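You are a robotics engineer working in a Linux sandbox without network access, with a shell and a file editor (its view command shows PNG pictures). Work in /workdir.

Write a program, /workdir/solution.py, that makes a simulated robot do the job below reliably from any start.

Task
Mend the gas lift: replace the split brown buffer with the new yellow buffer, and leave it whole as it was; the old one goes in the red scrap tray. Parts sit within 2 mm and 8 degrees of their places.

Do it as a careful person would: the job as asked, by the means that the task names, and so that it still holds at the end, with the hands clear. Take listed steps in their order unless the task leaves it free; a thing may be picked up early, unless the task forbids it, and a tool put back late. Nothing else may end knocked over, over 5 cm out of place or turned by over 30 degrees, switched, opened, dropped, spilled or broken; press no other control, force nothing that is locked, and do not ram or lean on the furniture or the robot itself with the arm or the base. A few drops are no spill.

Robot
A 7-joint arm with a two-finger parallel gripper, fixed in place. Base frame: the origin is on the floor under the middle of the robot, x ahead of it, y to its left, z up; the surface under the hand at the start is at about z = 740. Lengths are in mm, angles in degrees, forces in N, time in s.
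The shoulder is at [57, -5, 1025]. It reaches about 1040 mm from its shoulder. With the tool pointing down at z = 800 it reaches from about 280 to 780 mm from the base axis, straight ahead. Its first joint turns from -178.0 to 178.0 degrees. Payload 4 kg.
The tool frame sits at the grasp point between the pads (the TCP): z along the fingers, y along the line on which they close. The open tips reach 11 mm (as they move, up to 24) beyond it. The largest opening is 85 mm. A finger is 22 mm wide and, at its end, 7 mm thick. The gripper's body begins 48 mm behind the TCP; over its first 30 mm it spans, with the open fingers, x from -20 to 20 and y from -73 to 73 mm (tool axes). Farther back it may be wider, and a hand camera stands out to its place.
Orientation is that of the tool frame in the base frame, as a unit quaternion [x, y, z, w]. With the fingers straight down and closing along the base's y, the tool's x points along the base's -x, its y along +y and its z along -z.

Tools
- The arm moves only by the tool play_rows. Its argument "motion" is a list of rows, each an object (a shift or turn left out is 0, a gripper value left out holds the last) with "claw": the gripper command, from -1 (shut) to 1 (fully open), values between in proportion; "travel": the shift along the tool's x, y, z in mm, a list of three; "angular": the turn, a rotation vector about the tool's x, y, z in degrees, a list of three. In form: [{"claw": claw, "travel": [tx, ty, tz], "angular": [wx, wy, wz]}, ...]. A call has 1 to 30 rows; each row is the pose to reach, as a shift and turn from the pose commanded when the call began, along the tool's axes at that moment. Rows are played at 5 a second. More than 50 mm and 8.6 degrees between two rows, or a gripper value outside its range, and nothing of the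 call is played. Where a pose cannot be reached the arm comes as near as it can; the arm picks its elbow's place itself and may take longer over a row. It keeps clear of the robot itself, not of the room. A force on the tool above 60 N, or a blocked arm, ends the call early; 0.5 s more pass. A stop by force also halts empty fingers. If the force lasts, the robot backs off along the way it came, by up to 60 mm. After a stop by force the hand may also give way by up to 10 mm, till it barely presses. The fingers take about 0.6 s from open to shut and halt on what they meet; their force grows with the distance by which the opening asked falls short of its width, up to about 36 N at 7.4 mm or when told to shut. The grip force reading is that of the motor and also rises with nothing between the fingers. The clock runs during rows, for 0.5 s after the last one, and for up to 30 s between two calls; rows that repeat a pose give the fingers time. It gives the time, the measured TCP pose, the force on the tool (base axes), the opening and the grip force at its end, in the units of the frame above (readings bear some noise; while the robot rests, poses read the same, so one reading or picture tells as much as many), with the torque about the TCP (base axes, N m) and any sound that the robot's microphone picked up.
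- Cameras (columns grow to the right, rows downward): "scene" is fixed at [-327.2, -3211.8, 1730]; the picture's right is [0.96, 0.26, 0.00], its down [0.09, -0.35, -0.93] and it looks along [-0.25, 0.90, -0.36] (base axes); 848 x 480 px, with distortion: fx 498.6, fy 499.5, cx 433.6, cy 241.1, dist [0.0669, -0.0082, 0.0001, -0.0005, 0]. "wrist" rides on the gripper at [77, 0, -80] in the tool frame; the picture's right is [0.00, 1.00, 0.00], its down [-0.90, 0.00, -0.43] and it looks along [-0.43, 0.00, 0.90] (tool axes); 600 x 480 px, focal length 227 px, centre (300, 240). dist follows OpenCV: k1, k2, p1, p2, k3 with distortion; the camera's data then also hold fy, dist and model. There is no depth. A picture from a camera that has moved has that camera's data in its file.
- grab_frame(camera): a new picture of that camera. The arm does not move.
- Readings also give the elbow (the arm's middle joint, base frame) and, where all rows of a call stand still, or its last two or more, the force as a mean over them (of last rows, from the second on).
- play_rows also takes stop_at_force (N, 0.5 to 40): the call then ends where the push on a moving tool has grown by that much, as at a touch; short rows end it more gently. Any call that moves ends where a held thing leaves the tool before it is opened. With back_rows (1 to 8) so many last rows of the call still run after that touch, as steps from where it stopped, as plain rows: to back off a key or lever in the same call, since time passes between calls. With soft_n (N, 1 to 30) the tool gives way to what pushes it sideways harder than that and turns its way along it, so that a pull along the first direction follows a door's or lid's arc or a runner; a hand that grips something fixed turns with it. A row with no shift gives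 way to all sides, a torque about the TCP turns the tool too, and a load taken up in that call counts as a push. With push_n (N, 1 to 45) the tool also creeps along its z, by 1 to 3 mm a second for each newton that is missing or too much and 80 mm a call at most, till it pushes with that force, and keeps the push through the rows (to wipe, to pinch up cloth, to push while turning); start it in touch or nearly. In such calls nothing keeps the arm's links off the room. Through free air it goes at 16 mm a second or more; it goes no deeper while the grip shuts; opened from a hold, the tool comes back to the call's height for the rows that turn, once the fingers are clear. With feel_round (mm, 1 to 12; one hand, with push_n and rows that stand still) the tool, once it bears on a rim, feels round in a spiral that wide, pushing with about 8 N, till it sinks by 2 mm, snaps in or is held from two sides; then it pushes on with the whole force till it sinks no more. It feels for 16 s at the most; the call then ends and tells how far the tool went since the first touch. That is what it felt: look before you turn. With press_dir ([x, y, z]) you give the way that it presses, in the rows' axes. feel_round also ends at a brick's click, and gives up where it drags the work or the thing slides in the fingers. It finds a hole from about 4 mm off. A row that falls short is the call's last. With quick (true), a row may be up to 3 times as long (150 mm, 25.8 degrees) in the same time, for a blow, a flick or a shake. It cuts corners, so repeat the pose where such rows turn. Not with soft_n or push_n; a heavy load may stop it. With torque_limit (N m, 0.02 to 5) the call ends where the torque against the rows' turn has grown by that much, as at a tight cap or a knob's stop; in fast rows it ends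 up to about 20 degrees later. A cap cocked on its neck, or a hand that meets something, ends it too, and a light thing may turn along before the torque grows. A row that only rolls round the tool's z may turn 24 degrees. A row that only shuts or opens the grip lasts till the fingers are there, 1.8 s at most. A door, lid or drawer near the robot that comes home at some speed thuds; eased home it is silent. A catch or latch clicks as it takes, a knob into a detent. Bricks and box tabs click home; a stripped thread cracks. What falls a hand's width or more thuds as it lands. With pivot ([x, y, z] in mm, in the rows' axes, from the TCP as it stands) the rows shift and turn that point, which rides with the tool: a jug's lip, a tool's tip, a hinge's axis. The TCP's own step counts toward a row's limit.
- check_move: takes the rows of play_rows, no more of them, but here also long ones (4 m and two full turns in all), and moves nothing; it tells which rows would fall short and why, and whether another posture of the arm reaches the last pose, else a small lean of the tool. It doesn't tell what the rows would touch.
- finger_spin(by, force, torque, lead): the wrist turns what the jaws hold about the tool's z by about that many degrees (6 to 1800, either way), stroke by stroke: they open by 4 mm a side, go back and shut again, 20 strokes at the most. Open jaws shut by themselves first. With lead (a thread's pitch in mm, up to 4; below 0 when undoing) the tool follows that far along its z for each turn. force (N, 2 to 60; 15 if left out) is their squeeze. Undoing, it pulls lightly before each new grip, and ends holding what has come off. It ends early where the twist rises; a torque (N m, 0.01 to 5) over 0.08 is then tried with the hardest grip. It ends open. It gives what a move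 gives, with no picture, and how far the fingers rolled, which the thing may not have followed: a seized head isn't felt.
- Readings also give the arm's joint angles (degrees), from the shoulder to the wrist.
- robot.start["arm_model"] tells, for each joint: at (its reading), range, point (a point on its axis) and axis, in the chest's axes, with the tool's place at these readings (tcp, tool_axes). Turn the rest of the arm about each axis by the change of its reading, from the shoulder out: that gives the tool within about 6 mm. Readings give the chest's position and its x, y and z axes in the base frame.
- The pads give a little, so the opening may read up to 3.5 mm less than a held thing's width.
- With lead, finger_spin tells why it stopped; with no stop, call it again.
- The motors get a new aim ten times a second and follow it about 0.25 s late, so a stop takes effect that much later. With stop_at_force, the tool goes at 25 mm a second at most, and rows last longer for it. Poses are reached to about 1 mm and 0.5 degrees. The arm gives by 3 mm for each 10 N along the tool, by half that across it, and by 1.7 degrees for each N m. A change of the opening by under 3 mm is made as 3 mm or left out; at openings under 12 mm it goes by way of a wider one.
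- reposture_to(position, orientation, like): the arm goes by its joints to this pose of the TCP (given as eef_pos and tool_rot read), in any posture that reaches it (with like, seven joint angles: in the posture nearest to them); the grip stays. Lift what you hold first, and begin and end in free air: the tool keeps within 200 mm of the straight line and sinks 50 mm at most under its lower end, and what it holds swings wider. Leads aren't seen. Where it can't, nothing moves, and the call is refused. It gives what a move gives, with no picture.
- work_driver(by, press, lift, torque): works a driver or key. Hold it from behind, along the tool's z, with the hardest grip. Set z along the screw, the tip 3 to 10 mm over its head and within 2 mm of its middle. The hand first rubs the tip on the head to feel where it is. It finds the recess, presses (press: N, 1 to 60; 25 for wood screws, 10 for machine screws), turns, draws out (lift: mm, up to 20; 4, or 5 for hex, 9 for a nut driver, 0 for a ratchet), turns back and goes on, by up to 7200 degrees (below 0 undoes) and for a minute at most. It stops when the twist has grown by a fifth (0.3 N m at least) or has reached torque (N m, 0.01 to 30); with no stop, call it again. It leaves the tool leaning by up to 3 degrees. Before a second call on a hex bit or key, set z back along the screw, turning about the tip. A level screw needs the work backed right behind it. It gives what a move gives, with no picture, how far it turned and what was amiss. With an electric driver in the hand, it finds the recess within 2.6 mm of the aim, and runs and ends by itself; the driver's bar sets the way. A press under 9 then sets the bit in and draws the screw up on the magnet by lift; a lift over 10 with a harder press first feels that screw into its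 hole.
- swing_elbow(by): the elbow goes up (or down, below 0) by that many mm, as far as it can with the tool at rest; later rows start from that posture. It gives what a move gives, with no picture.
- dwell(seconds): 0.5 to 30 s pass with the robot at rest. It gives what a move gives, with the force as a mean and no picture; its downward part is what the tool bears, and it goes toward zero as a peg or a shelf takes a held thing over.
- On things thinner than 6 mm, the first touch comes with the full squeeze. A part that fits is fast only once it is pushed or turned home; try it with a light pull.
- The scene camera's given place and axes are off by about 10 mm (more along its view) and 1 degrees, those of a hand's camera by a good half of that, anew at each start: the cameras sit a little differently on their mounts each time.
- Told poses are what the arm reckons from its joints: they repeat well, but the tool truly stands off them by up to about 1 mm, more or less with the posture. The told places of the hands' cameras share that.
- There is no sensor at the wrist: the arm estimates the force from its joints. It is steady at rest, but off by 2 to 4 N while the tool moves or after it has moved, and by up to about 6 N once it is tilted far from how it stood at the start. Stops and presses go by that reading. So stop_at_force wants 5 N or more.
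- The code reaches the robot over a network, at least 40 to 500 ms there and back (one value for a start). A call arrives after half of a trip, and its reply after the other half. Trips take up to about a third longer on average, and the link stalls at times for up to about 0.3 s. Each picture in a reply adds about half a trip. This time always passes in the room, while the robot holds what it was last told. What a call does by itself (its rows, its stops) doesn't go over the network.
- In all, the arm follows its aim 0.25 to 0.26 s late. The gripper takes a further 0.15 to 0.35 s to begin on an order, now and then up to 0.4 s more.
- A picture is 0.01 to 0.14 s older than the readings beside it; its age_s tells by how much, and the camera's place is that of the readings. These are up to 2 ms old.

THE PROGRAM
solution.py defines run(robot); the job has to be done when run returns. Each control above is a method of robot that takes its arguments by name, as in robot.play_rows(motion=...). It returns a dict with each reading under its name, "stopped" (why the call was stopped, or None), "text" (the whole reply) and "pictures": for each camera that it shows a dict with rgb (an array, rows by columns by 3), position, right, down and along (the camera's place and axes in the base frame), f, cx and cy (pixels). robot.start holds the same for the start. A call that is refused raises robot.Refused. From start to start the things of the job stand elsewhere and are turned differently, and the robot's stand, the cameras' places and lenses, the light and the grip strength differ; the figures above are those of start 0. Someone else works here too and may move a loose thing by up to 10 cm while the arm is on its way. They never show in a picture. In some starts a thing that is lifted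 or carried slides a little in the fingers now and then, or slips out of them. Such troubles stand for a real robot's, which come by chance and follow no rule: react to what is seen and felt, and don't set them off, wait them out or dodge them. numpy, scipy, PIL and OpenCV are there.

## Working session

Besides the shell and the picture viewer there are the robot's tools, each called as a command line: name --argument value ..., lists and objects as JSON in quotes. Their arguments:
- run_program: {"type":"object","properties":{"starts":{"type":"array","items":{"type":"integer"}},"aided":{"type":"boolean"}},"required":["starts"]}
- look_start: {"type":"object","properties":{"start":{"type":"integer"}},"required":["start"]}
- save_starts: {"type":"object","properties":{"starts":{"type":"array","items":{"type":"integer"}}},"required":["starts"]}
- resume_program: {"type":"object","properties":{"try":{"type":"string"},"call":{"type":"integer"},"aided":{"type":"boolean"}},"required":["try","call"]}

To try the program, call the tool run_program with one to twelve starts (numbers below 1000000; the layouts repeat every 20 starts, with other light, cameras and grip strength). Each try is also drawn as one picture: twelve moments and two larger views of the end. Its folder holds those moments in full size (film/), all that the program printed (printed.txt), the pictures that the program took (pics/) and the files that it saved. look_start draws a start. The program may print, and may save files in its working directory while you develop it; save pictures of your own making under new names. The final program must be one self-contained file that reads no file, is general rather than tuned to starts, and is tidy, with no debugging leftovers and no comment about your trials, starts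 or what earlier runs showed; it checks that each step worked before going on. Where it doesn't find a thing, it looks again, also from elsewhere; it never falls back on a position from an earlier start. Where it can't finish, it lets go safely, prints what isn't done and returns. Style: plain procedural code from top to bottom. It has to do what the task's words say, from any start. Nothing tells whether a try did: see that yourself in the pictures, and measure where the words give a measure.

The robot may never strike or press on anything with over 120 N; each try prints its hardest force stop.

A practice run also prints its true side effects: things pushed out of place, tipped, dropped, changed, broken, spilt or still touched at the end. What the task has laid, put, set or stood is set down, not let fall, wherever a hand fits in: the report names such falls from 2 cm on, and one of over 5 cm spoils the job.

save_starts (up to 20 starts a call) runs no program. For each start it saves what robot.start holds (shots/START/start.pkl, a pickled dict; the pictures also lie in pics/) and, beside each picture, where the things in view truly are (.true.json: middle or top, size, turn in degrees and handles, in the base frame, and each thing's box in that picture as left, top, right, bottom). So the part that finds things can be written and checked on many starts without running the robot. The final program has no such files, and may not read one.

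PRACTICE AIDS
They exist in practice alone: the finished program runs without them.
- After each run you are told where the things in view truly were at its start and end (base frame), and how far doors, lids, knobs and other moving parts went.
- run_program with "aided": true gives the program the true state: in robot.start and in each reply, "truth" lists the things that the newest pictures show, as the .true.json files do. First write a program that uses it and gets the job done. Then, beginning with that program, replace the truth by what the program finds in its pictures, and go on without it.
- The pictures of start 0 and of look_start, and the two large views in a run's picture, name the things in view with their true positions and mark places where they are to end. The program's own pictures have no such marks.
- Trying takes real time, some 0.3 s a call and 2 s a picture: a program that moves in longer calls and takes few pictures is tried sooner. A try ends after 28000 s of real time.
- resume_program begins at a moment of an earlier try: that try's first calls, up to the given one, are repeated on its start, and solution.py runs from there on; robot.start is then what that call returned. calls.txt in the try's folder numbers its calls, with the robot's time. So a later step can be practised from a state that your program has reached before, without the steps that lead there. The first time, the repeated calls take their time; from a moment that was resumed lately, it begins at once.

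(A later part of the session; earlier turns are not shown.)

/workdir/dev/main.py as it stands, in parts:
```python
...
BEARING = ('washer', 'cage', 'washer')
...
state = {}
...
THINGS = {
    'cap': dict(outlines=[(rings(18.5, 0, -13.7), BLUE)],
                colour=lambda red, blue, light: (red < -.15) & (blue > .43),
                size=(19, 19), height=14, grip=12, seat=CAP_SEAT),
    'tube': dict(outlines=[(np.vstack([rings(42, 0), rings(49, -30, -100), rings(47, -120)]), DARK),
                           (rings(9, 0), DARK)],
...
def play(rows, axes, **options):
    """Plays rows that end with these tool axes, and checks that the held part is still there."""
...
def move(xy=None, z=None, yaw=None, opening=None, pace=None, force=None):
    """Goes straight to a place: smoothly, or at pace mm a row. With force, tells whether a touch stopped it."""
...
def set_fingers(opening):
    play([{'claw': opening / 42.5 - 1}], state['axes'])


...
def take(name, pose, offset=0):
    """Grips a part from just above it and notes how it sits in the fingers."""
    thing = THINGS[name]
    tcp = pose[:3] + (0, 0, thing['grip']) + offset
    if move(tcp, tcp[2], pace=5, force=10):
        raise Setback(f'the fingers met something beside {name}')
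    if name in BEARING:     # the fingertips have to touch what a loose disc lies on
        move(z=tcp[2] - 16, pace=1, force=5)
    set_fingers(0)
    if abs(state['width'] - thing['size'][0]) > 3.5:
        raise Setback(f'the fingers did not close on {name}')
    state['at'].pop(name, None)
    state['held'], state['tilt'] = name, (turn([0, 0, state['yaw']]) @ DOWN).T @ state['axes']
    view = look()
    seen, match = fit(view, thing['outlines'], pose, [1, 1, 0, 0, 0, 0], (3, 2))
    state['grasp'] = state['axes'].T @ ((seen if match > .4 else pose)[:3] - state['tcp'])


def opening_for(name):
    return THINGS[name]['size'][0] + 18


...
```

```bash
cd /workdir; sed -n 700,1100p dev/main.py; cat dev/wrap.py; cat dev/x1.py; cat dev/mk.py; cat dev/summ.py
```

```text
    if name in PILES:
        raise Unfinished('the bearing discs do not go on')
    park(state['tcp'])      # gripped afresh, it may sit straighter
    raise Setback(f'{name} does not go on')


def thread_on_lift(force, floor=TUBE_SEAT):
    carry(state['lift'])
    thread(lambda view: state['lift'], PIN_TIP, THINGS[state['held']]['seat'], floor, force)


def peg_place(peg):
    return posed([0, PEGS[peg], 0], state['at']['board'])


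def come_over_peg(peg, low):
    return come_over('board', lambda pose: (peg_place(peg), low, HOME_YAW))


def thread_on_peg(peg, seat):
    def aim(view):
        recognise(view, 'board')
        return peg_place(peg)

    come_over_peg(peg, PEG_TIP + max(16 + hang(), 85))
    thread(aim, PEG_TIP, seat, BOARD_TOP, 6)


def pile_on_lift():
    state['on lift'], pose = pile_at(look_at_lift(BEARING), state['lift'], BEARING_SEAT, .5, state['on lift'])
    return state['on lift'], pose


def pile_on_peg(peg, view):
    state['on pegs'][peg], pose = pile_at(view, peg_place(peg), PEG_SEAT, 2, state['on pegs'][peg])
    return state['on pegs'][peg], pose


def park_pile():
    """Puts the held discs on a free peg."""
    if all(state['on pegs']):
        raise Unfinished('no peg is free')
    peg = state['on pegs'].index(())
    discs = state['held']
    thread_on_peg(peg, PEG_SEAT)
    state['on pegs'][peg] = discs
    move(z=PEG_SEAT + 55)
    if not pile_on_peg(peg, look())[0]:
        raise Setback('the discs are not on their peg')


# ---------------------------------------------------------------- the steps of the job

def find_lift(views):
    """The cap on the lift is the blue thing that is seen at the same place from two lookouts."""
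    seen = [(k, pose) for k, view in enumerate(views)
            for pose, match in sightings(view, 'cap', CAP_SEAT + THINGS['cap']['height']) if match > .45]
    groups = [[(k, other) for k, other in seen if gap(pose, other) < 12] for _, pose in seen]
    group = max(groups, key=len, default=[])
    return [(views[k], pose) for k, pose in group] if len({k for k, _ in group}) > 1 else []


def calibrate(shots):
    """Finds how the camera sits on the hand, from views of the cap. Tells whether they agree."""
    outlines = THINGS['cap']['outlines']
    views, poses = zip(*shots)
    values = np.concatenate([state['mount'], np.mean(poses, axis=0)[:2], [0]])
    for _ in range(3):
        seen = [edges_near(view, outlines, pose, 2.5) for view, pose in zip(views, poses)]

        def residuals(values):
            cap = upright(values[6:8], poses[0][2])
            misfits = [(misfit(view, edges, cap, values) + values[8]) * edges[3] for view, edges in zip(views, seen)]
            return np.concatenate(misfits + [values[:3] / 5, values[3:6] * 2])

        result = least_squares(residuals, values, loss='soft_l1', f_scale=.6)
        values = result.x
        state['mount'] = values[:6]
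        poses = [upright(values[6:8], poses[0][2])] * len(views)
    # The TCP's readings are a fixed vector in the camera's axes from its place, and a small level shift.
    terms = np.vstack([np.hstack([view['axes'], np.eye(3)[:, :2]]) for view in views])
    spans = np.concatenate([view['tcp'] - view['place'] for view in views])
    state['tcp from camera'] = np.linalg.lstsq(terms, spans, rcond=None)[0][:3]
    state['lift'] = fit(views[-1], outlines, poses[0], [1, 1, 0, 0, 0, 0])[0][:2]
    return np.median(abs(result.fun)) < .5


def survey():
    start = np.append(LOOKOUTS[0], HIGH)
    state['axes'] = attitude(start, HOME_YAW)
    reply = state['robot'].reposture_to(position=start.tolist(), like=[-7, 30, 0, 65, 0, 85, 97],
                                        orientation=Rotation.from_matrix(state['axes']).as_quat().tolist())
    state['tcp'], state['yaw'] = np.array(reply['eef_pos'], float), HOME_YAW
    state.pop('tcp from camera', None)
    views, shots = [], []
    for xy in LOOKOUTS + MORE_LOOKOUTS:
        move(xy, HIGH, opening=85)
        views.append(look())
        if len(views) >= len(LOOKOUTS):
            shots = find_lift(views)
            if shots:
                break
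    else:
        raise Unfinished('the lift is nowhere to be seen')
    cap = shots[0][1]
    for shift, rise, yaw in (((0, -110), 25, -90), ((-20, 0), -10, -30), ((35, -30), -10, -115),
                             ((0, 0), -10, -205), ((-50, -20), 35, -150), ((0, 0), -15, -90)):
        travel(cap[:2] + shift, CRUISE + rise, yaw)
        views.append(look())
        near = [pose for pose, match in sightings(views[-1], 'cap', cap[2]) if gap(pose, cap) < 35]
        if not near:
            raise Setback('the cap is not where it seemed to be')
        shots.append((views[-1], near[0]))
    if not calibrate(shots):
        raise Setback('the views of the cap do not agree')
    for view in views:
        note_table(view)
    for name in ('cap', 'tube', 'old buffer'):
        state['at'][name] = seated_pose(name)
    for name in ('board', 'tray', 'new buffer'):
        if not any(recognise(view, name) for view in views):
            search_for(name)


def take_cap_off():
    if fetch('cap'):
        move(z=state['tcp'][2] + 18, pace=3)
    park(state['lift'])


def take_tube_off():
    """Grease holds the top washer in the tube until that is let go, so the tube is stood over a peg."""
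    if fetch('tube'):
        # The ball cage clings as well at first: it is given time to drop back while the pin still guides it.
        for _ in range(3):
            move(z=state['tcp'][2] + 10, pace=2)
            if held_pose(look())[2] > seated_pose('tube')[2] + 6:
                break
        state['robot'].dwell(seconds=10)
    thread_on_peg(0, BOARD_TOP)
    state['at']['tube'] = upright(peg_place(0), BOARD_TOP + THINGS['tube']['height'])
    state['on pegs'][0] = BEARING[2:]
    state['robot'].dwell(seconds=1)


def park_tube():
    fetch('tube')
    park(peg_place(0))


def take_bearing_off():
    for _ in range(4):
        discs, pose = pile_on_lift()
        if not discs:
            return
        take(discs, pose)
        state['on lift'] = ()
        move(z=PIN_TIP + 5 + hang(), pace=8)
        park_pile()
    raise Unfinished('the bearing does not come off')


def scrap_old_buffer():
    if fetch('old buffer'):
        move(z=PIN_TIP + 16 + hang(), pace=12)

    def plan(tray):
        tcp = np.append(tray[:2], TRAY_FLOOR + hang())
        yaw = clear_yaw(tcp)
        tcp[:2] -= TIPS * attitude(tcp, yaw)[:2, 2]
        return tcp, tray[2] + 50 + hang(), yaw

    come_over('tray', plan)
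    move(plan(state['at']['tray'])[0])
    set_down(TRAY_FLOOR)
    move(z=TRAY_FLOOR + 110)
    view = look()
    middles = [on_plane(view, pixels.mean(0), TRAY_FLOOR + 12) for pixels in patches(view, 'old buffer')]
    if not any(covers(state['at']['tray'], THINGS['tray']['size'], middle, -12) for middle in middles):
        raise Setback('the old buffer is not in the tray')


def put_on_lift(name, force):
    if is_seated(name):
        return
    fetch(name)
    thread_on_lift(force)
    state['at'][name] = seated_pose(name)
    if not is_seated(name):
        raise Setback(f'{name} is not seated')


def fit_new_buffer():
    put_on_lift('new buffer', 10)


def fetch_discs(wanted):
    """Grips the first of the wanted discs, or the first few: from a peg, else from where one has fallen."""
    for peg in reversed(range(len(PEGS))):
        if state['on pegs'][peg]:
            pile, pose = pile_on_peg(peg, come_over_peg(peg, PEG_SEAT + 55))
            if pile and pile == wanted[:len(pile)]:
                take(pile, pose)
                move(z=PEG_TIP + 5 + hang(), pace=8)
                return pile
    fetch(wanted[0])
    return wanted[:1]


def put_bearing_back():
    for _ in range(8):
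        discs, _ = pile_on_lift()
        if discs == BEARING:
            return
        if discs == BEARING[:len(discs)]:
            pile = fetch_discs(BEARING[len(discs):])
            thread_on_lift(6, BEARING_SEAT + THINGS[discs]['height'] if discs else BEARING_SEAT - 20)
            state['on lift'] = discs + pile
        else:
            take_bearing_off()
    raise Unfinished('the bearing does not go together')


def put_tube_back():
    put_on_lift('tube', 10)


def put_cap_back():
    put_on_lift('cap', 8)


def press_cap_home():
    """Presses on the cap with the shut fingertips until it snaps."""
    top = CAP_SEAT + THINGS['cap']['height']
    travel(state['lift'], CRUISE, opening=0)
    look()
    move(state['lift'], top + TIPS + 8)
    move(z=top + TIPS - 6, pace=2, force=8)
    reply = play([{'claw': -1}] * 12, state['axes'], push_n=45)
    move(z=CRUISE + 10)
    if 'snap' not in reply['text']:
        raise Setback('the cap did not snap home')
    if not is_seated('cap'):
        raise Setback('the cap is not seated')


def back_off():
    """Opens the empty hand and lifts it clear."""
    state['tilt'] = np.eye(3)
    set_fingers(min(max(state['width'] + 15, 45), 85))
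    move(z=max(CRUISE, state['tcp'][2]))


def persist(step):
    for _ in range(8):
        try:
            return step()
        except Setback as setback:
            reason = str(setback)
            back_off()
    raise Unfinished(reason)


def let_go_safely():
    try:
        if state['held']:
            park(state['tcp'])
        back_off()
    except (Setback, Unfinished, state['robot'].Refused) as trouble:
        print(f'Could not get clear: {trouble}.')


def run(robot):
    state.clear()
    state.update({'robot': robot, 'mount': np.zeros(6), 'bare': np.zeros(CELLS.shape[:2], bool), 'at': {},
                  'held': None, 'tilt': np.eye(3), 'on lift': BEARING[:2], 'on pegs': [()] * len(PEGS)})
    steps = [survey, take_cap_off, take_tube_off, park_tube, take_bearing_off, scrap_old_buffer,
             fit_new_buffer, put_bearing_back, put_tube_back, put_cap_back, press_cap_home]
    for done, step in enumerate(steps):
        try:
            persist(step)
        except (Unfinished, robot.Refused) as trouble:
            let_go_safely()
            left = ', '.join(step.__name__.replace('_', ' ') for step in steps[done:])
            print(f'Stopped because {trouble}. Not done: {left}.')
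            return
    move(z=HIGH, opening=85)
    print('The gas lift has its new buffer and is whole again; the old buffer is in the scrap tray.')


# ======== development logging
import io as _io, pickle as _pk, traceback as _tb, sys as _sys, time as _time
_L={}
def _p(*a): print(*a,file=_L['out'])
def _r(v): return np.round(np.asarray(v,float),2).tolist() if v is not None else None
def _who():
    f=_sys._getframe(2); n=[]
    while f is not None and len(n)<6:
        if not f.f_code.co_name.startswith(('_','<')) and f.f_code.co_name not in('play','persist','run','look') and f.f_globals is globals(): n.append(f.f_code.co_name)
        f=f.f_back
    return '/'.join(n[::-1])
def _who_all():
    f=_sys._getframe(2); n=[]
    while f is not None:
        if f.f_globals is globals() and not f.f_code.co_name.startswith(('_','<')) and f.f_code.co_name not in('persist','run'): n.append(f.f_code.co_name)
        f=f.f_back
    return '/'.join(n[::-1])
_DROPS=[]
_LAST=None
class _Robot:
    def __init__(s,r): s.r=r; s.start=r.start; s.Refused=r.Refused
    def __getattr__(s,k):
        def call(**kw):
            if k=='play_rows' and _L['drop'] and state['held'] and _L['drop'][0] in _who_all() and len(kw['motion'])>=5 and len(kw)==1 and np.hypot(*kw['motion'][-1]['travel'][:2])>40:
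                rows=kw['motion']; n=int(len(rows)*_L['rng'].uniform(.3,.9)); op=(state['width']+12)/42.5-1; _L['drop']=None
                rows=[dict(q,claw=op) if i>=n-2 else q for i,q in enumerate(rows[:n+2])]
                rows+=[rows[-1]]*2+[dict(rows[-1],claw=-1)]*6; kw['motion']=rows[:30]; _p('TEST DROP',state['held']); print('TEST DROP',state['held'],_who_all()[:60])
            r=getattr(s.r,k)(**kw)
            if k=='grab_frame':
                pic=dict(r['pictures']['wrist']); pic['rgb']=cv2.imencode('.jpg',pic['rgb'],[cv2.IMWRITE_JPEG_QUALITY,98,cv2.IMWRITE_JPEG_SAMPLING_FACTOR,cv2.IMWRITE_JPEG_SAMPLING_FACTOR_444])[1]
                st={a:(b.copy() if hasattr(b,'copy') else b) for a,b in state.items() if a not in('robot','bare')}
                _L['log'].append(dict(tag=_who(),pic=pic,state=st,truth=r.get('truth'))); _p('PIC',len(_L['log'])-1,_who())
            elif k!='check_move':
                ex={a:b for a,b in r.items() if a=='heard' or 'reach' in a}
                _p(' ',_who(),r['t'],r['eef_pos'],'F',r['wrist_force'],'w',r['gripper_width'],'g',r['grip_force'],(r['stopped'] or '')[:60],ex or '')
            return r
        return call
def _trace(name,fmt):
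    f=globals()[name]
    def _g(*a,**k):
        r=f(*a,**k); _p('   >',name,fmt(a,r)); return r
    globals()[name]=_g
_fit0=fit
def fit(*a,**k):
    r=_fit0(*a,**k); _L['q'].append(round(float(r[1]),2)); return r
def _q():
    q=_L['q'][-8:]; _L['q']=[]; return q
_trace('on_lift',lambda a,r:(a[1],True if r else None,_q()))
_trace('recognise',lambda a,r:(a[1],r,_r(state['at'].get(a[1])),_q()))
_trace('pile_at',lambda a,r:(r[0],None if r[1] is None else _r(r[1][:2]-a[1][:2]),_q()))
_trace('held_pose',lambda a,r:(state['held'],_r(r[:3]),'grasp',_r(state['axes']@state['grasp']),_q()))
_trace('take',lambda a,r:(a[0],'grasp',_r(state['axes']@state['grasp']),'vs',_r(a[1][:3]-state['tcp']),_q()))
_trace('calibrate',lambda a,r:(r,len(a[0]),_r(state['mount']),_r(state['lift']),_r(state['tcp from camera']),_q()))
_trace('free_spot',lambda a,r:_r(r))
_trace('clear_yaw',lambda a,r:(_r(a[0]),r))
def _init(s,*a):
    Exception.__init__(s,*a); _p('!!',type(s).__name__,*a); print('!!',type(s).__name__,*a)
Setback.__init__=_init; Unfinished.__init__=_init
_run=run
def run(robot):
    _L.update(out=_io.StringIO(),log=[],q=[]); t=_time.process_time()
    _L['rng']=np.random.default_rng(int(robot.start['pictures']['wrist']['rgb'].sum())); _L['drop']=[_DROPS[_L['rng'].integers(len(_DROPS))]] if _DROPS else None
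    if _LAST:
        def _stop(): raise Unfinished('test ends')
        globals()[_LAST]=_stop
    try: _run(_Robot(robot))
    except Exception: print(_tb.format_exc()[-1500:]); _p(_tb.format_exc())
    _p('cpu',_time.process_time()-t)
    _L['log'][-1]['bare']=state['bare']
    _pk.dump(_L['log'],open('log.pkl','wb')); open('log.txt','w').write(_L['out'].getvalue())
def test():
    for rep in range(2):
      for op,push,shut in ((30,3,0),(30,7,0),(30,14,0),(42,7,0),(30,3,20),(30,7,20),(30,14,20),(30,0,20)):
        name='washer'; set_fingers(op)
        v=look()
        if not recognise(v,name): search_for(name); come_over(name,lambda p:(p[:3],p[2]+45,state['yaw']))
        pose=state['at'][name]
        move(pose,pose[2]+TIPS+5,pace=8); 
        move(z=pose[2]+TIPS-12,pace=1,force=5); z0=state['tcp'][2]
        opt={'push_n':push} if push else {'stop_at_force':40}
        if push: play([{'claw':op/42.5-1}]*6,state['axes'],**opt)
        z1=state['tcp'][2]; r=play([{'claw':shut/42.5-1}]*6,state['axes'],**opt); z2=state['tcp'][2]; w=state['width']
        t=[(o['centre'],o['tilt']) for o in state['robot'].grab_frame(camera='wrist')['truth'] if 'washer' in o['name'] and o['centre'][2]<800]
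        r2=state['robot'].play_rows(motion=[{'travel':[0,0,-8*i]} for i in range(1,4)]); state['tcp']=np.array(r2['eef_pos'],float)
        t2=[(o['centre'][2],o['tilt']) for o in state['robot'].grab_frame(camera='wrist')['truth'] if 'washer' in o['name'] and o['centre'][2]<800]
        print(op,push,shut,'z',z0,z1,z2,'F',r['wrist_force'][2],'w',w,r2['gripper_width'],r['eef_pos'][:2],t,t2)
        if t2 and t2[0][0]>750: move(z=z2+1,pace=3)
        set_fingers(42); move(z=pose[2]+45)
"""python mk.py RUN PIC testfile : builds solution.py for resume_program at picture PIC"""
import sys,pickle,base64,zlib
d,k=sys.argv[1],int(sys.argv[2]); log=pickle.load(open(f'/workdir/runs/{d}/log.pkl','rb'))
st=dict(log[k]['state'],bare=log[-1]['bare'])
calls=[l.split()[0] for l in open(f'/workdir/runs/{d}/calls.txt') if 'grab_frame' in l]
src=open('/workdir/dev/main.py').read()+open('/workdir/dev/wrap.py').read()
src+=f"\nimport base64,zlib\n_ST=_pk.loads(zlib.decompress(base64.b64decode({base64.b64encode(zlib.compress(pickle.dumps(st)))!r})))\n"
src+=open(sys.argv[3]).read()+"\ndef _run(robot):\n    state.update(_ST); state['robot']=robot; test()\n"
open('/workdir/solution.py','w').write(src); print('call',calls[k],log[k]['tag'])
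"""summary of dev logs: python summ.py runs/020*"""
import sys,re,ast,collections,numpy as np
for d in sys.argv[1:]:
    try: L=open(d+'/log.txt').read().split('\n')
    except Exception: continue
    out=collections.defaultdict(list); ev=[]; tag=''; g=0; lastg={}
    for l in L:
        if l.startswith('PIC'): tag=l
        elif l.startswith('!!') or 'Error' in l: ev.append(tag+' '+l)
        elif l.startswith('   >'):
            m=re.match(r'   > (\w+) (.*)',l); n=m[1]
            try: v=eval(m[2],{'np':np})
            except Exception: continue
            if n=='on_lift':
                out['L '+v[0][:3]].append(v[2][-1])
                if v[1] is None: ev.append(f'{tag} on_lift {v}')
            if n=='recognise':
                if v[1]: out['R '+str(v[0])[:3]].append(max(v[3]))
                elif 'survey' not in tag: ev.append(f'{tag} not recognised {v}')
            if n=='take': lastg=v[2]; out['T '+str(v[0])[:4]].append(v[5][-1])
            if n=='held_pose':
                out['H '+str(v[0])[:4]].append(max(v[4]))
                if np.linalg.norm(np.subtract(v[3],lastg))>1.5: ev.append(f'{tag} slide {v[0]} {np.round(np.subtract(v[3],lastg),1)} {v[4]}')
                lastg=v[3]
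            if n=='pile_at': out['piles'].append(''.join(x[0] for x in v[0]) or '-')
            if n=='calibrate': out['cal'].append(v[3])
        elif l.startswith('  '):
            if 'stopped' in l and 'set_down' not in l and 'press' not in l: ev.append(tag.split()[1]+' '+l.strip()[:150])
            if 'heard' in l: out['heard'].append(re.search(r"'heard': '([^']*)",l)[1])
            m=re.search(r' g ([\d.]+)',l)
            if m: g=max(g,float(m[1]))
    print(d.split('/')[-1],'grip',g,' '.join(out.pop('piles',[])),out.pop('heard',[]),out.pop('cal',[]),'|',' '.join(f'{k}:{min(v)}' for k,v in sorted(out.items()) if min(v)<.6))
    for e in ev[:14]: print('     ',e[:230])
```

```bash
cd /workdir; python - <<'E'
p='dev/main.py'; s=open(p).read()
s=s.replace("""    if name in BEARING:     # the fingertips have to touch what a loose disc lies on
        move(z=tcp[2] - 16, pace=1, force=5)
    set_fingers(0)
""","""    if name in BEARING:     # the fingertips ride over a loose disc unless they press on what it lies on
        move(z=tcp[2] - 16, pace=1, force=5)
        for opening in (opening_for(name), 0):
            play([{'claw': opening / 42.5 - 1}] * 6, state['axes'], push_n=12)
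    else:
        set_fingers(0)
""")
s=s.replace("""    return THINGS[name]['size'][0] + 18
""","""    return THINGS[name]['size'][0] + (7 if name in BEARING else 18)
""")
open(p,'w').write(s)
E
cat dev/main.py dev/wrap.py > solution.py; python -c "import solution"; ls runs | tail -5; df -h . | tail -1
```

```text
025_start5
025_start7
025_start9
026_start7
027_start7
/dev/vda        252G  4.1G   78G   5% /
```

run_program --starts '[100,101,102,103,104,105,106,107,108,109,110,111]' --aided true

```text
start 100: the program ran to its end; ended at 365 s after 259 calls; force stops 0; side effects: none; picture: runs/028_start100/film.png
truly, at the start (base frame, mm): yellow buffer middle [665.0, -78.0, 751.0], turned 49.0 degrees; outer tube middle [556.0, 50.0, 852.0], turned -90.0 degrees; retaining cap middle [556.0, 50.0, 920.0], turned -90.0 degrees; scrap top [647.0, -199.0, 744.0], turned 33.0 degrees
truly, at the end (base frame, mm): outer tube middle [556.0, 50.0, 852.0], turned -90.0 degrees; retaining cap middle [556.0, 50.0, 920.0], turned -90.0 degrees; split brown buffer middle [647.0, -198.0, 755.0], turned -75.0 degrees; scrap top [647.0, -199.0, 744.0], turned 33.0 degrees; parking board middle [526.0, 270.0, 759.0], turned -90.0 degrees; red scrap tray middle [647.0, -199.0, 757.0], turned 33.0 degrees
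The gas lift has its new buffer and is whole again; the old buffer is in the scrap tray.

start 101: the program ran to its end; ended at 367 s after 255 calls; force stops 0; side effects: none; picture: runs/028_start101/film.png
truly, at the start (base frame, mm): yellow buffer middle [604.0, 15.0, 751.0], turned 170.0 degrees; outer tube middle [556.0, 150.0, 852.0], turned -90.0 degrees; retaining cap middle [556.0, 150.0, 920.0], turned -90.0 degrees; scrap top [595.0, -125.0, 744.0], turned -60.0 degrees; red scrap tray middle [595.0, -125.0, 757.0], turned -60.0 degrees
truly, at the end (base frame, mm): outer tube middle [556.0, 151.0, 852.0], turned -90.0 degrees; retaining cap middle [556.0, 150.0, 920.0], turned -90.0 degrees; split brown buffer middle [596.0, -124.0, 755.0], turned -90.0 degrees; scrap top [595.0, -125.0, 744.0], turned -60.0 degrees; leaflet middle [782.0, 302.0, 873.0], turned -94.0 degrees; parking board middle [526.0, 370.0, 759.0], turned -90.0 degrees; red scrap tray middle [595.0, -125.0, 757.0], turned -60.0 degrees
The gas lift has its new buffer and is whole again; the old buffer is in the scrap tray.

start 102: the program ran to its end; ended at 389 s after 246 calls; force stops 0; side effects: none; picture: runs/028_start102/film.png
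truly, at the start (base frame, mm): yellow buffer middle [546.0, -99.0, 751.0], turned 130.0 degrees; outer tube middle [606.0, 50.0, 852.0], turned -90.0 degrees; retaining cap middle [606.0, 50.0, 920.0], turned -90.0 degrees; scrap top [697.0, -83.0, 744.0], turned -78.0 degrees
truly, at the end (base frame, mm): outer tube middle [606.0, 50.0, 852.0], turned -90.0 degrees; retaining cap middle [606.0, 50.0, 920.0], turned -90.0 degrees; split brown buffer middle [697.0, -83.0, 755.0], turned -90.0 degrees; scrap top [697.0, -83.0, 744.0], turned -78.0 degrees; red scrap tray middle [697.0, -83.0, 757.0], turned -78.0 degrees; parking board middle [576.0, 270.0, 759.0], turned -90.0 degrees; leaflet middle [857.0, 235.0, 873.0], turned -106.0 degrees
The gas lift has its new buffer and is whole again; the old buffer is in the scrap tray.

start 103: the program ran to its end; ended at 372 s after 252 calls; force stops 0; side effects: none; picture: runs/028_start103/film.png
truly, at the start (base frame, mm): outer tube middle [606.0, 150.0, 852.0], turned -90.0 degrees; retaining cap middle [606.0, 150.0, 920.0], turned -90.0 degrees; scrap top [726.0, 6.0, 744.0], turned -80.0 degrees
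truly, at the end (base frame, mm): outer tube middle [607.0, 150.0, 852.0], turned -83.0 degrees; retaining cap middle [606.0, 150.0, 920.0], turned -103.0 degrees; split brown buffer middle [725.0, 5.0, 755.0], turned -77.0 degrees; scrap top [726.0, 6.0, 744.0], turned -80.0 degrees; red scrap tray middle [726.0, 6.0, 757.0], turned -80.0 degrees; parking board middle [576.0, 370.0, 759.0], turned -90.0 degrees
The gas lift has its new buffer and is whole again; the old buffer is in the scrap tray.

start 104: the program ran to its end; ended at 419 s after 258 calls; force stops 0; side effects: none; picture: runs/028_start104/film.png
truly, at the start (base frame, mm): yellow buffer middle [683.0, -45.0, 751.0], turned -165.0 degrees; outer tube middle [706.0, 50.0, 852.0], turned -90.0 degrees; scrap top [917.0, -81.0, 744.0], turned -75.0 degrees
truly, at the end (base frame, mm): outer tube middle [706.0, 50.0, 852.0], turned -98.0 degrees; retaining cap middle [706.0, 50.0, 920.0], turned -103.0 degrees; split brown buffer middle [922.0, -80.0, 755.0], turned 179.0 degrees; scrap top [918.0, -82.0, 744.0], turned -75.0 degrees; parking board middle [676.0, 270.0, 759.0], turned -90.0 degrees; red scrap tray middle [918.0, -82.0, 757.0], turned -75.0 degrees
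The gas lift has its new buffer and is whole again; the old buffer is in the scrap tray.

start 105: the program ran to its end; ended at 460 s after 266 calls; force stops 0; side effects: none; picture: runs/028_start105/film.png
truly, at the start (base frame, mm): yellow buffer middle [546.0, 140.0, 751.0], turned -22.0 degrees; outer tube middle [656.0, 100.0, 852.0], turned -90.0 degrees; retaining cap middle [656.0, 100.0, 920.0], turned -90.0 degrees; scrap top [707.0, -37.0, 744.0], turned 10.0 degrees; red scrap tray middle [707.0, -37.0, 757.0], turned 10.0 degrees; parking board middle [626.0, 320.0, 759.0], turned -90.0 degrees
truly, at the end (base frame, mm): outer tube middle [656.0, 100.0, 852.0], turned -120.0 degrees; retaining cap middle [656.0, 100.0, 920.0], turned -90.0 degrees; split brown buffer middle [708.0, -38.0, 755.0], turned -90.0 degrees; scrap top [707.0, -37.0, 744.0], turned 10.0 degrees; red scrap tray middle [707.0, -37.0, 757.0], turned 10.0 degrees; parking board middle [626.0, 320.0, 759.0], turned -90.0 degrees; leaflet middle [831.0, 369.0, 873.0], turned -106.0 degrees
The gas lift has its new buffer and is whole again; the old buffer is in the scrap tray.

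start 106: the program ran to its end; ended at 365 s after 257 calls; force stops 0; side effects: none; picture: runs/028_start106/film.png
truly, at the start (base frame, mm): yellow buffer middle [664.0, 7.0, 751.0], turned 73.0 degrees; outer tube middle [656.0, 150.0, 852.0], turned -90.0 degrees; retaining cap middle [656.0, 150.0, 920.0], turned -90.0 degrees; scrap top [611.0, -151.0, 744.0], turned 15.0 degrees; parking board middle [626.0, 370.0, 759.0], turned -90.0 degrees
truly, at the end (base frame, mm): outer tube middle [656.0, 151.0, 852.0], turned -87.0 degrees; retaining cap middle [656.0, 150.0, 920.0], turned -103.0 degrees; split brown buffer middle [613.0, -151.0, 755.0], turned -180.0 degrees; scrap top [611.0, -151.0, 744.0], turned 15.0 degrees; parking board middle [626.0, 370.0, 759.0], turned -90.0 degrees; leaflet middle [933.0, 398.0, 873.0], turned -83.0 degrees; red scrap tray middle [611.0, -151.0, 757.0], turned 15.0 degrees
The gas lift has its new buffer and is whole again; the old buffer is in the scrap tray.

start 107: the program ran to its end; ended at 367 s after 259 calls; force stops 0; side effects: none; picture: runs/028_start107/film.png
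truly, at the start (base frame, mm): yellow buffer middle [405.0, 73.0, 751.0], turned -37.0 degrees; outer tube middle [556.0, 150.0, 852.0], turned -90.0 degrees; retaining cap middle [556.0, 150.0, 920.0], turned -90.0 degrees; scrap top [604.0, -99.0, 744.0], turned -160.0 degrees; red scrap tray middle [604.0, -99.0, 757.0], turned -160.0 degrees
truly, at the end (base frame, mm): outer tube middle [556.0, 151.0, 852.0], turned -90.0 degrees; retaining cap middle [556.0, 150.0, 920.0], turned -90.0 degrees; split brown buffer middle [604.0, -101.0, 755.0], turned -90.0 degrees; scrap top [604.0, -99.0, 744.0], turned -160.0 degrees; parking board middle [527.0, 370.0, 759.0], turned -90.0 degrees; red scrap tray middle [604.0, -99.0, 757.0], turned -160.0 degrees; leaflet middle [798.0, 403.0, 873.0], turned -76.0 degrees
The gas lift has its new buffer and is whole again; the old buffer is in the scrap tray.

start 108: the program ran to its end; ended at 365 s after 259 calls; force stops 0; side effects: none; picture: runs/028_start108/film.png
truly, at the start (base frame, mm): yellow buffer middle [656.0, -64.0, 751.0], turned 80.0 degrees; outer tube middle [556.0, 100.0, 852.0], turned -90.0 degrees; retaining cap middle [556.0, 100.0, 920.0], turned -90.0 degrees; scrap top [469.0, -98.0, 744.0], turned 112.0 degrees
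truly, at the end (base frame, mm): outer tube middle [556.0, 101.0, 852.0], turned -87.0 degrees; retaining cap middle [556.0, 100.0, 920.0], turned -90.0 degrees; split brown buffer middle [469.0, -99.0, 755.0], turned -75.0 degrees; scrap top [469.0, -98.0, 744.0], turned 112.0 degrees; red scrap tray middle [469.0, -98.0, 757.0], turned 112.0 degrees; parking board middle [526.0, 320.0, 759.0], turned -90.0 degrees; leaflet middle [819.0, 368.0, 873.0], turned -73.0 degrees
The gas lift has its new buffer and is whole again; the old buffer is in the scrap tray.

start 109: the program ran to its end; ended at 650 s after 415 calls; force stops 0; side effects: none; picture: runs/028_start109/film.png
truly, at the start (base frame, mm): yellow buffer middle [700.0, 29.0, 751.0], turned -25.0 degrees; outer tube middle [606.0, 150.0, 852.0], turned -90.0 degrees; scrap top [454.0, 40.0, 744.0], turned -33.0 degrees; red scrap tray middle [454.0, 40.0, 757.0], turned -33.0 degrees
truly, at the end (base frame, mm): outer tube middle [606.0, 150.0, 852.0], turned -85.0 degrees; retaining cap middle [606.0, 150.0, 920.0], turned -74.0 degrees; split brown buffer middle [455.0, 41.0, 755.0], turned -105.0 degrees; scrap top [454.0, 40.0, 744.0], turned -33.0 degrees; red scrap tray middle [454.0, 40.0, 757.0], turned -33.0 degrees; parking board middle [576.0, 371.0, 759.0], turned -91.0 degrees
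!! Setback cage does not go on
!! Setback washer slipped out of the fingers
!! Setback washer slipped out of the fingers
The gas lift has its new buffer and is whole again; the old buffer is in the scrap tray.

start 110: the program ran to its end; ended at 404 s after 250 calls; force stops 0; side effects: none; picture: runs/028_start110/film.png
truly, at the start (base frame, mm): yellow buffer middle [646.0, -157.0, 751.0], turned -10.0 degrees; outer tube middle [606.0, 50.0, 852.0], turned -90.0 degrees; retaining cap middle [606.0, 50.0, 920.0], turned -90.0 degrees; scrap top [763.0, -102.0, 744.0], turned -113.0 degrees
truly, at the end (base frame, mm): outer tube middle [605.0, 50.0, 852.0], turned -90.0 degrees; retaining cap middle [606.0, 50.0, 920.0], turned -90.0 degrees; split brown buffer middle [763.0, -103.0, 755.0], turned -75.0 degrees; scrap top [763.0, -102.0, 744.0], turned -113.0 degrees; leaflet middle [768.0, 306.0, 873.0], turned -88.0 degrees; red scrap tray middle [763.0, -102.0, 757.0], turned -113.0 degrees; parking board middle [576.0, 270.0, 759.0], turned -90.0 degrees
The gas lift has its new buffer and is whole again; the old buffer is in the scrap tray.

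start 111: the program ran to its end; ended at 428 s after 255 calls; force stops 0; side effects: none; picture: runs/028_start111/film.png
truly, at the start (base frame, mm): yellow buffer middle [647.0, -72.0, 751.0], turned 121.0 degrees; outer tube middle [556.0, 150.0, 852.0], turned -90.0 degrees; retaining cap middle [556.0, 150.0, 920.0], turned -90.0 degrees; scrap top [429.0, -10.0, 744.0], turned -124.0 degrees
truly, at the end (base frame, mm): outer tube middle [556.0, 150.0, 852.0], turned -90.0 degrees; retaining cap middle [556.0, 150.0, 920.0], turned -90.0 degrees; split brown buffer middle [430.0, -10.0, 755.0], turned -165.0 degrees; scrap top [429.0, -10.0, 744.0], turned -124.0 degrees; red scrap tray middle [429.0, -10.0, 757.0], turned -124.0 degrees; parking board middle [526.0, 370.0, 759.0], turned -90.0 degrees; leaflet middle [835.0, 381.0, 873.0], turned -95.0 degrees
The gas lift has its new buffer and is whole again; the old buffer is in the scrap tray.
```

```bash
cd /workdir/dev; python summ.py ../runs/028*
```

```text
028_start100 grip 27.2 wc wc - - wc wc - w wcw ['pop', 'thud', 'snap'] [[556.18, 50.07]] | H cap:0.56 H tube:0.35 L tub:0.43 R boa:0.42 T cap:0.52 T old :0.46 T tube:0.39
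028_start101 grip 26.6 wc wc - - wc wc - w wcw ['pop', 'thud', 'snap'] [[555.87, 151.11]] | H tube:0.46 L tub:0.55 R boa:0.5 T cap:0.56 T old :0.52 T tube:0.32
028_start102 grip 25.3 wc wc - - wc wc - w wcw ['pop', 'thud', 'snap'] [[604.92, 49.12]] | H tube:0.47 L tub:0.5 R boa:0.51 T old :0.42 T tube:0.45
028_start103 grip 26.7 wc wc - - wc wc - w wcw ['pop', 'thud', 'snap'] [[605.36, 151.55]] | H tube:0.47 L tub:0.48 R boa:0.53 T old :0.54 T tube:0.44
      PIC 18 take_tube_off/thread_on_peg/thread slide tube [-0.3 -0.3 -4.6] [0.25, 0.8]
028_start104 grip 30.7 wc wc - - wc wc - w wcw ['pop', 'snap'] [[707.73, 49.98]] | H ('wa:0.58 H cap:0.57 H tube:0.2 L tub:0.47 R boa:0.42 R tra:0.58 T cap:0.5 T old :0.37 T tube:0.38
      PIC 18 take_tube_off/thread_on_peg/thread slide tube [ 0.3 -0.9 -3. ] [0.23, 0.76]
      PIC 66 put_tube_back/put_on_lift/thread_on_lift/thread slide tube [  1.2  -0.2 -38.9] [0.16, 0.81]
028_start105 grip 33.7 wc wc - - wc wc - w wcw ['pop', 'thud', 'snap'] [[656.1, 99.11]] | H cap:0.56 H tube:0.49 L tub:0.48 R boa:0.4 R tub:0.59 T cap:0.43 T old :0.4 T tube:0.41
028_start106 grip 35.6 wc wc - - wc wc - w wcw ['pop', 'snap'] [[656.44, 149.13]] | H tube:0.39 L tub:0.49 R boa:0.43 T old :0.49 T tube:0.3
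      PIC 18 take_tube_off/thread_on_peg/thread slide tube [ 0.5 -0.2 -2.3] [0.18, 0.77]
      PIC 69 put_cap_back/put_on_lift/thread_on_lift/thread slide cap [-0.   0.2 -5.4] [0.16, 0.86]
028_start107 grip 32.7 wc wc - - wc wc - w wcw ['pop', 'thud', 'snap'] [[557.78, 150.03]] | H tube:0.4 L tub:0.49 R boa:0.44 T old :0.47 T tube:0.39
028_start108 grip 30.5 wc wc - - wc wc - w wcw ['pop', 'thud', 'snap'] [[556.99, 98.84]] | H tube:0.44 L tub:0.51 R boa:0.5 T old :0.52 T tube:0.41
028_start109 grip 39.5 - - w w - w wc wc wc wcw ['pop', 'thud, thud', 'thud', 'snap'] [[605.33, 150.94]] | H cage:0.28 H tube:0.31 L tub:0.51 R boa:0.52 R tra:0.54 T cage:0.27 T old :0.42 T tube:0.4
      PIC 18 take_tube_off/thread_on_peg/thread slide tube [ -0.   -0.1 -10.9] [0.23, 0.79]
      PIC 46 put_bearing_back/fetch_discs/fetch/come_over/search_for not recognised ('cage', False, None, [])
      PIC 47 put_bearing_back/fetch_discs/fetch/come_over/search_for not recognised ('cage', False, None, [0.37, 0.38])
      PIC 48 put_bearing_back/fetch_discs/fetch/come_over/search_for not recognised ('cage', False, None, [0.5, 0.53])
      PIC 49 put_bearing_back/fetch_discs/fetch/come_over/search_for not recognised ('cage', False, None, [])
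      52 put_bearing_back/fetch_discs/fetch/take/move 300.9 [548.8, 266.8, 765.7] F [2.0, 2.7, 3.0] w 31.5 g 0.1 stopped in row 10: the force on the tool chang
      59 put_bearing_back/thread_on_lift/thread/move 323.8 [608.6, 151.6, 947.7] F [0.9, 1.6, 2.7] w 23.9 g 39.1 stopped in row 7: the force on the tool change
      65 put_bearing_back/thread_on_lift/thread/move 334.6 [608.5, 151.1, 947.5] F [1.2, 2.5, 1.6] w 23.9 g 39.2 stopped in row 7: the force on the tool change
      68 put_bearing_back/thread_on_lift/thread/move 340.8 [608.2, 152.4, 947.5] F [-0.5, -0.2, 0.9] w 23.9 g 38.5 stopped in row 8: the force on the tool chan
      71 put_bearing_back/thread_on_lift/thread/move 347.3 [608.0, 150.2, 947.5] F [-1.1, 1.3, 2.2] w 23.9 g 38.7 stopped in row 7: the force on the tool chang
      74 put_bearing_back/thread_on_lift/thread/move 353.5 [609.0, 151.1, 947.7] F [-1.2, 0.3, 2.0] w 23.9 g 39.2 stopped in row 7: the force on the tool chang
      81 put_bearing_back/thread_on_lift/thread/move 367.4 [608.0, 151.1, 947.4] F [0.7, 2.6, 3.9] w 23.9 g 38.3 stopped in row 8: the force on the tool change
      84 put_bearing_back/thread_on_lift/thread/move 373.9 [608.2, 153.5, 947.2] F [-1.1, 2.2, 0.7] w 23.9 g 38.7 stopped in row 7: the force on the tool chang
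      87 put_bearing_back/thread_on_lift/thread/move 380.2 [607.9, 149.3, 947.6] F [0.7, 1.4, 1.9] w 23.9 g 38.7 stopped in row 7: the force on the tool change
028_start110 grip 26.4 wc wc - - wc wc - w wcw ['pop', 'thud', 'snap'] [[606.94, 50.17]] | H tube:0.36 L tub:0.42 R boa:0.43 R tub:0.55 T old :0.43 T tube:0.37
028_start111 grip 26.7 wc wc - - wc wc - w wcw ['pop', 'thud', 'snap'] [[556.11, 150.54]] | H tube:0.42 L tub:0.55 R boa:0.46 T old :0.42 T tube:0.39
```

```bash
cd /workdir/dev; cat tr.py; python tr.py ../runs/028_start109 12 60 cage washer tube 2>&1 | cut -c1-230; grep -n "PIC 1[2-9]\b" -A8 ../runs/028_start109/log.txt | cut -c1-200 | head -90
```

```text
import sys,pickle,numpy as np
d=sys.argv[1]; log=pickle.load(open(d+'/log.pkl','rb')); a,b=int(sys.argv[2]),int(sys.argv[3])
names=sys.argv[4].split(',') if len(sys.argv)>4 else ['washer','cage']
for k,e in list(enumerate(log))[a:b]:
    print(k,e['tag'][-38:],e['state']['tcp'].round(1),[(o['name'].split()[-1],o['centre'],o['tilt']) for o in e['truth'] or [] if any(n in o['name'] for n in names)])
12 take_cap_off/park [440.1 239.3 809.2] []
13 _tube_off/fetch/is_seated/look_at_lift [604.9 151.8 960.8] []
14 take_tube_off/fetch/take [605.9 149.2 887.4] []
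15 take_tube_off [605.8 149.  898.3] []
16 /thread_on_peg/come_over_peg/come_over [ 574.7  370.7 1074.6] []
17 /thread_on_peg/come_over_peg/come_over [576.1 369.8 890.7] []
18 take_tube_off/thread_on_peg/thread [575.6 371.1 890.6] []
19 take_tube_off/thread_on_peg/thread [575.4 370.6 889.6] []
20 take_tube_off/thread_on_peg/thread [575.6 368.7 889.7] []
21 park_tube/fetch/come_over [575.4 371.7 975.8] [('cage', [549.0, 267.0, 743.0], 173)]
22 park_tube/fetch/come_over [574.9 369.6 919.6] [('cage', [549.0, 267.0, 743.0], 173)]
23 park_tube/fetch/take [575.4 369.1 849.6] []
24 park_tube/park [420.  379.6 913.8] [('cage', [549.0, 267.0, 743.0], 173)]
25 _bearing_off/pile_on_lift/look_at_lift [605.7 150.7 960.5] [('cage', [549.0, 267.0, 743.0], 173)]
26 ld_buffer/fetch/is_seated/look_at_lift [605.7 150.4 959.6] [('cage', [549.0, 267.0, 743.0], 173)]
27 scrap_old_buffer/fetch/take [606.  150.2 879. ] [('cage', [549.0, 267.0, 743.0], 173)]
28 scrap_old_buffer/come_over [453.7  40.5 978.5] []
29 scrap_old_buffer/come_over [453.8  40.3 854.2] []
30 scrap_old_buffer [455.3  41.2 854.4] []
31 new_buffer/put_on_lift/fetch/come_over [698.3  29.6 974. ] []
32 new_buffer/put_on_lift/fetch/come_over [699.2  28.3 806.7] []
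33 fit_new_buffer/put_on_lift/fetch/take [699.4  29.5 769.8] []
34 ffer/put_on_lift/thread_on_lift/thread [605.6 150.7 978.2] [('cage', [549.0, 267.0, 743.0], 173)]
35 ffer/put_on_lift/thread_on_lift/thread [606.1 150.  958.6] [('cage', [549.0, 267.0, 743.0], 173)]
36 fer/put_on_lift/is_seated/look_at_lift [605.3 150.6 960. ] [('cage', [549.0, 267.0, 743.0], 173)]
37 bearing_back/pile_on_lift/look_at_lift [604.5 150.8 959.8] [('cage', [549.0, 267.0, 743.0], 173)]
38 ck/fetch_discs/come_over_peg/come_over [574.6 372.1 973.9] [('cage', [549.0, 267.0, 743.0], 173)]
39 ck/fetch_discs/come_over_peg/come_over [575.3 369.9 820.7] [('cage', [549.0, 267.0, 743.0], 173)]
40 put_bearing_back/fetch_discs/take [575.7 369.8 782.7] [('cage', [549.0, 267.0, 743.0], 173)]
41 put_bearing_back/thread_on_lift/thread [605.1 151.  958.5] [('cage', [549.0, 267.0, 743.0], 173)]
42 put_bearing_back/thread_on_lift/thread [606.  149.7 945.4] [('cage', [549.0, 267.0, 743.0], 173)]
43 bearing_back/pile_on_lift/look_at_lift [604.5 151.  960.6] [('cage', [549.0, 267.0, 743.0], 173)]
44 ck/fetch_discs/come_over_peg/come_over [575.3 372.2 975.4] [('cage', [549.0, 267.0, 743.0], 173)]
45 ck/fetch_discs/come_over_peg/come_over [574.9 370.1 819.7] [('cage', [549.0, 267.0, 743.0], 173)]
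46 fetch_discs/fetch/come_over/search_for [ 560.   -60.1 1070.3] []
47 fetch_discs/fetch/come_over/search_for [ 559.9   57.7 1069.9] [('cage', [549.0, 267.0, 743.0], 173)]
48 fetch_discs/fetch/come_over/search_for [ 560.8  179.  1070.2] [('cage', [549.0, 267.0, 743.0], 173)]
49 fetch_discs/fetch/come_over/search_for [ 540.   299.3 1069.7] [('cage', [549.0, 267.0, 743.0], 173)]
50 fetch_discs/fetch/come_over/search_for [ 420.5  419.  1070.3] [('cage', [549.0, 267.0, 743.0], 173)]
51 aring_back/fetch_discs/fetch/come_over [549.1 266.6 974.6] [('cage', [549.0, 267.0, 743.0], 173)]
52 aring_back/fetch_discs/fetch/come_over [549.5 264.4 789. ] [('cage', [549.0, 267.0, 743.0], 173)]
53 ut_bearing_back/fetch_discs/fetch/take [552.  266.4 766. ] [('cage', [552.0, 267.0, 744.0], 173)]
54 put_bearing_back/thread_on_lift/thread [605.2 150.2 959.8] []
55 put_bearing_back/thread_on_lift/thread [608.2 150.8 954.5] []
56 put_bearing_back/thread_on_lift/thread [608.6 151.8 955.7] []
57 put_bearing_back/thread_on_lift/thread [608.5 152.  955.6] []
58 put_bearing_back/thread_on_lift/thread [608.7 150.2 954.7] []
59 put_bearing_back/thread_on_lift/thread [607.8 151.1 954.4] []
50:PIC 12 take_cap_off/park
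51-   > recognise ('cap', True, [439.51, 241.83, 754.0, 0.0, 0.0, 0.0], [0.91])
52-  take_tube_off/fetch/is_seated/look_at_lift/travel/move 80.2 [440.1, 239.7, 976.1] F [0.6, 0.5, -0.5] w 36.9 g 0.1  
53-  take_tube_off/fetch/is_seated/look_at_lift/travel/move 82.4 [605.6, 150.3, 974.8] F [0.7, 1.8, 2.2] w 67.6 g 0.0  
54-  take_tube_off/fetch/is_seated/look_at_lift/move 83.4 [604.9, 151.8, 960.8] F [0.9, 1.1, 2.0] w 67.6 g 0.0  
55:PIC 13 take_tube_off/fetch/is_seated/look_at_lift
56-   > on_lift ('tube', True, [0.51])
57-  take_tube_off/fetch/take/move 87.9 [605.7, 149.1, 887.1] F [-0.5, -0.4, 1.4] w 67.6 g 0.1  
58-  take_tube_off/fetch/take/set_fingers 89.8 [605.9, 149.2, 887.4] F [-0.3, 0.4, 1.4] w 48.6 g 39.0  
59:PIC 14 take_tube_off/fetch/take
60-   > take ('tube', 'grasp', [-0.02, 0.93, 24.28], 'vs', [0.12, 0.51, 24.28], [0.4])
61-  take_tube_off/move 92.3 [605.8, 149.0, 898.3] F [-1.4, 1.4, 1.1] w 48.6 g 38.3  
62:PIC 15 take_tube_off
63-   > held_pose ('tube', [605.31, 151.28, 922.79], 'grasp', [-0.02, 0.93, 24.28], [0.14, 0.31])
64-  take_tube_off 103.7 [605.8, 149.0, 898.4] F [-1.2, 1.3, 2.0] w 48.6 g 38.9  
65-  thread_on_peg/come_over_peg/come_over/carry/travel/move 106.9 [605.8, 148.6, 1075.7] F [-0.7, 1.8, -2.9] w 48.6 g 38.7  
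66-  thread_on_peg/come_over_peg/come_over/carry/travel/move 110.7 [574.7, 370.7, 1074.6] F [-1.0, 2.5, -2.0] w 48.6 g 38.6  {'heard': 'thud, thud'}
67:PIC 16 take_tube_off/thread_on_peg/come_over_peg/come_over
68-   > recognise ('board', True, [574.56, 371.38, 754.0, 0.0, 0.0, -0.52], [0.68])
69-  take_tube_off/thread_on_peg/come_over_peg/come_over/move 114.2 [576.1, 369.8, 890.7] F [-0.6, 2.7, -1.7] w 48.6 g 39.0  
70:PIC 17 take_tube_off/thread_on_peg/come_over_peg/come_over
71-   > recognise ('board', True, [574.87, 371.58, 754.0, 0.0, 0.0, -0.63], [0.52])
72:PIC 18 take_tube_off/thread_on_peg/thread
73-   > held_pose ('tube', [575.51, 371.93, 903.92], 'grasp', [-0.07, 0.8, 13.39], [0.23, 0.79])
74-   > recognise ('board', True, [574.95, 371.49, 754.0, 0.0, 0.0, -0.64], [0.52])
75-  take_tube_off/thread_on_peg/thread/move 116.3 [575.4, 370.6, 889.6] F [0.8, 2.3, -2.3] w 48.6 g 38.9  
76:PIC 19 take_tube_off/thread_on_peg/thread
77-   > held_pose ('tube', [574.75, 372.59, 903.03], 'grasp', [-0.04, 0.78, 13.39], [0.79])
78-   > recognise ('board', True, [574.89, 371.66, 754.0, 0.0, 0.0, -0.65], [0.53])
79-  take_tube_off/thread_on_peg/thread/move 117.8 [575.6, 368.7, 889.7] F [0.7, 2.2, -1.7] w 48.6 g 39.0  
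80-PIC 20 take_tube_off/thread_on_peg/thread
81-   > held_pose ('tube', [574.92, 371.15, 903.31], 'grasp', [-0.07, 0.81, 13.39], [0.8])
82-   > recognise ('board', True, [574.85, 371.47, 754.0, 0.0, 0.0, -0.7], [0.53])
83-  take_tube_off/thread_on_peg/thread/move 122.3 [575.6, 369.1, 861.0] F [-0.1, 0.9, 2.6] w 48.6 g 39.0  
84-  take_tube_off/thread_on_peg/thread/release/set_fingers 123.8 [575.6, 368.9, 860.0] F [0.8, 1.1, 3.7] w 67.6 g 0.0  {'heard': 'thud'}
```

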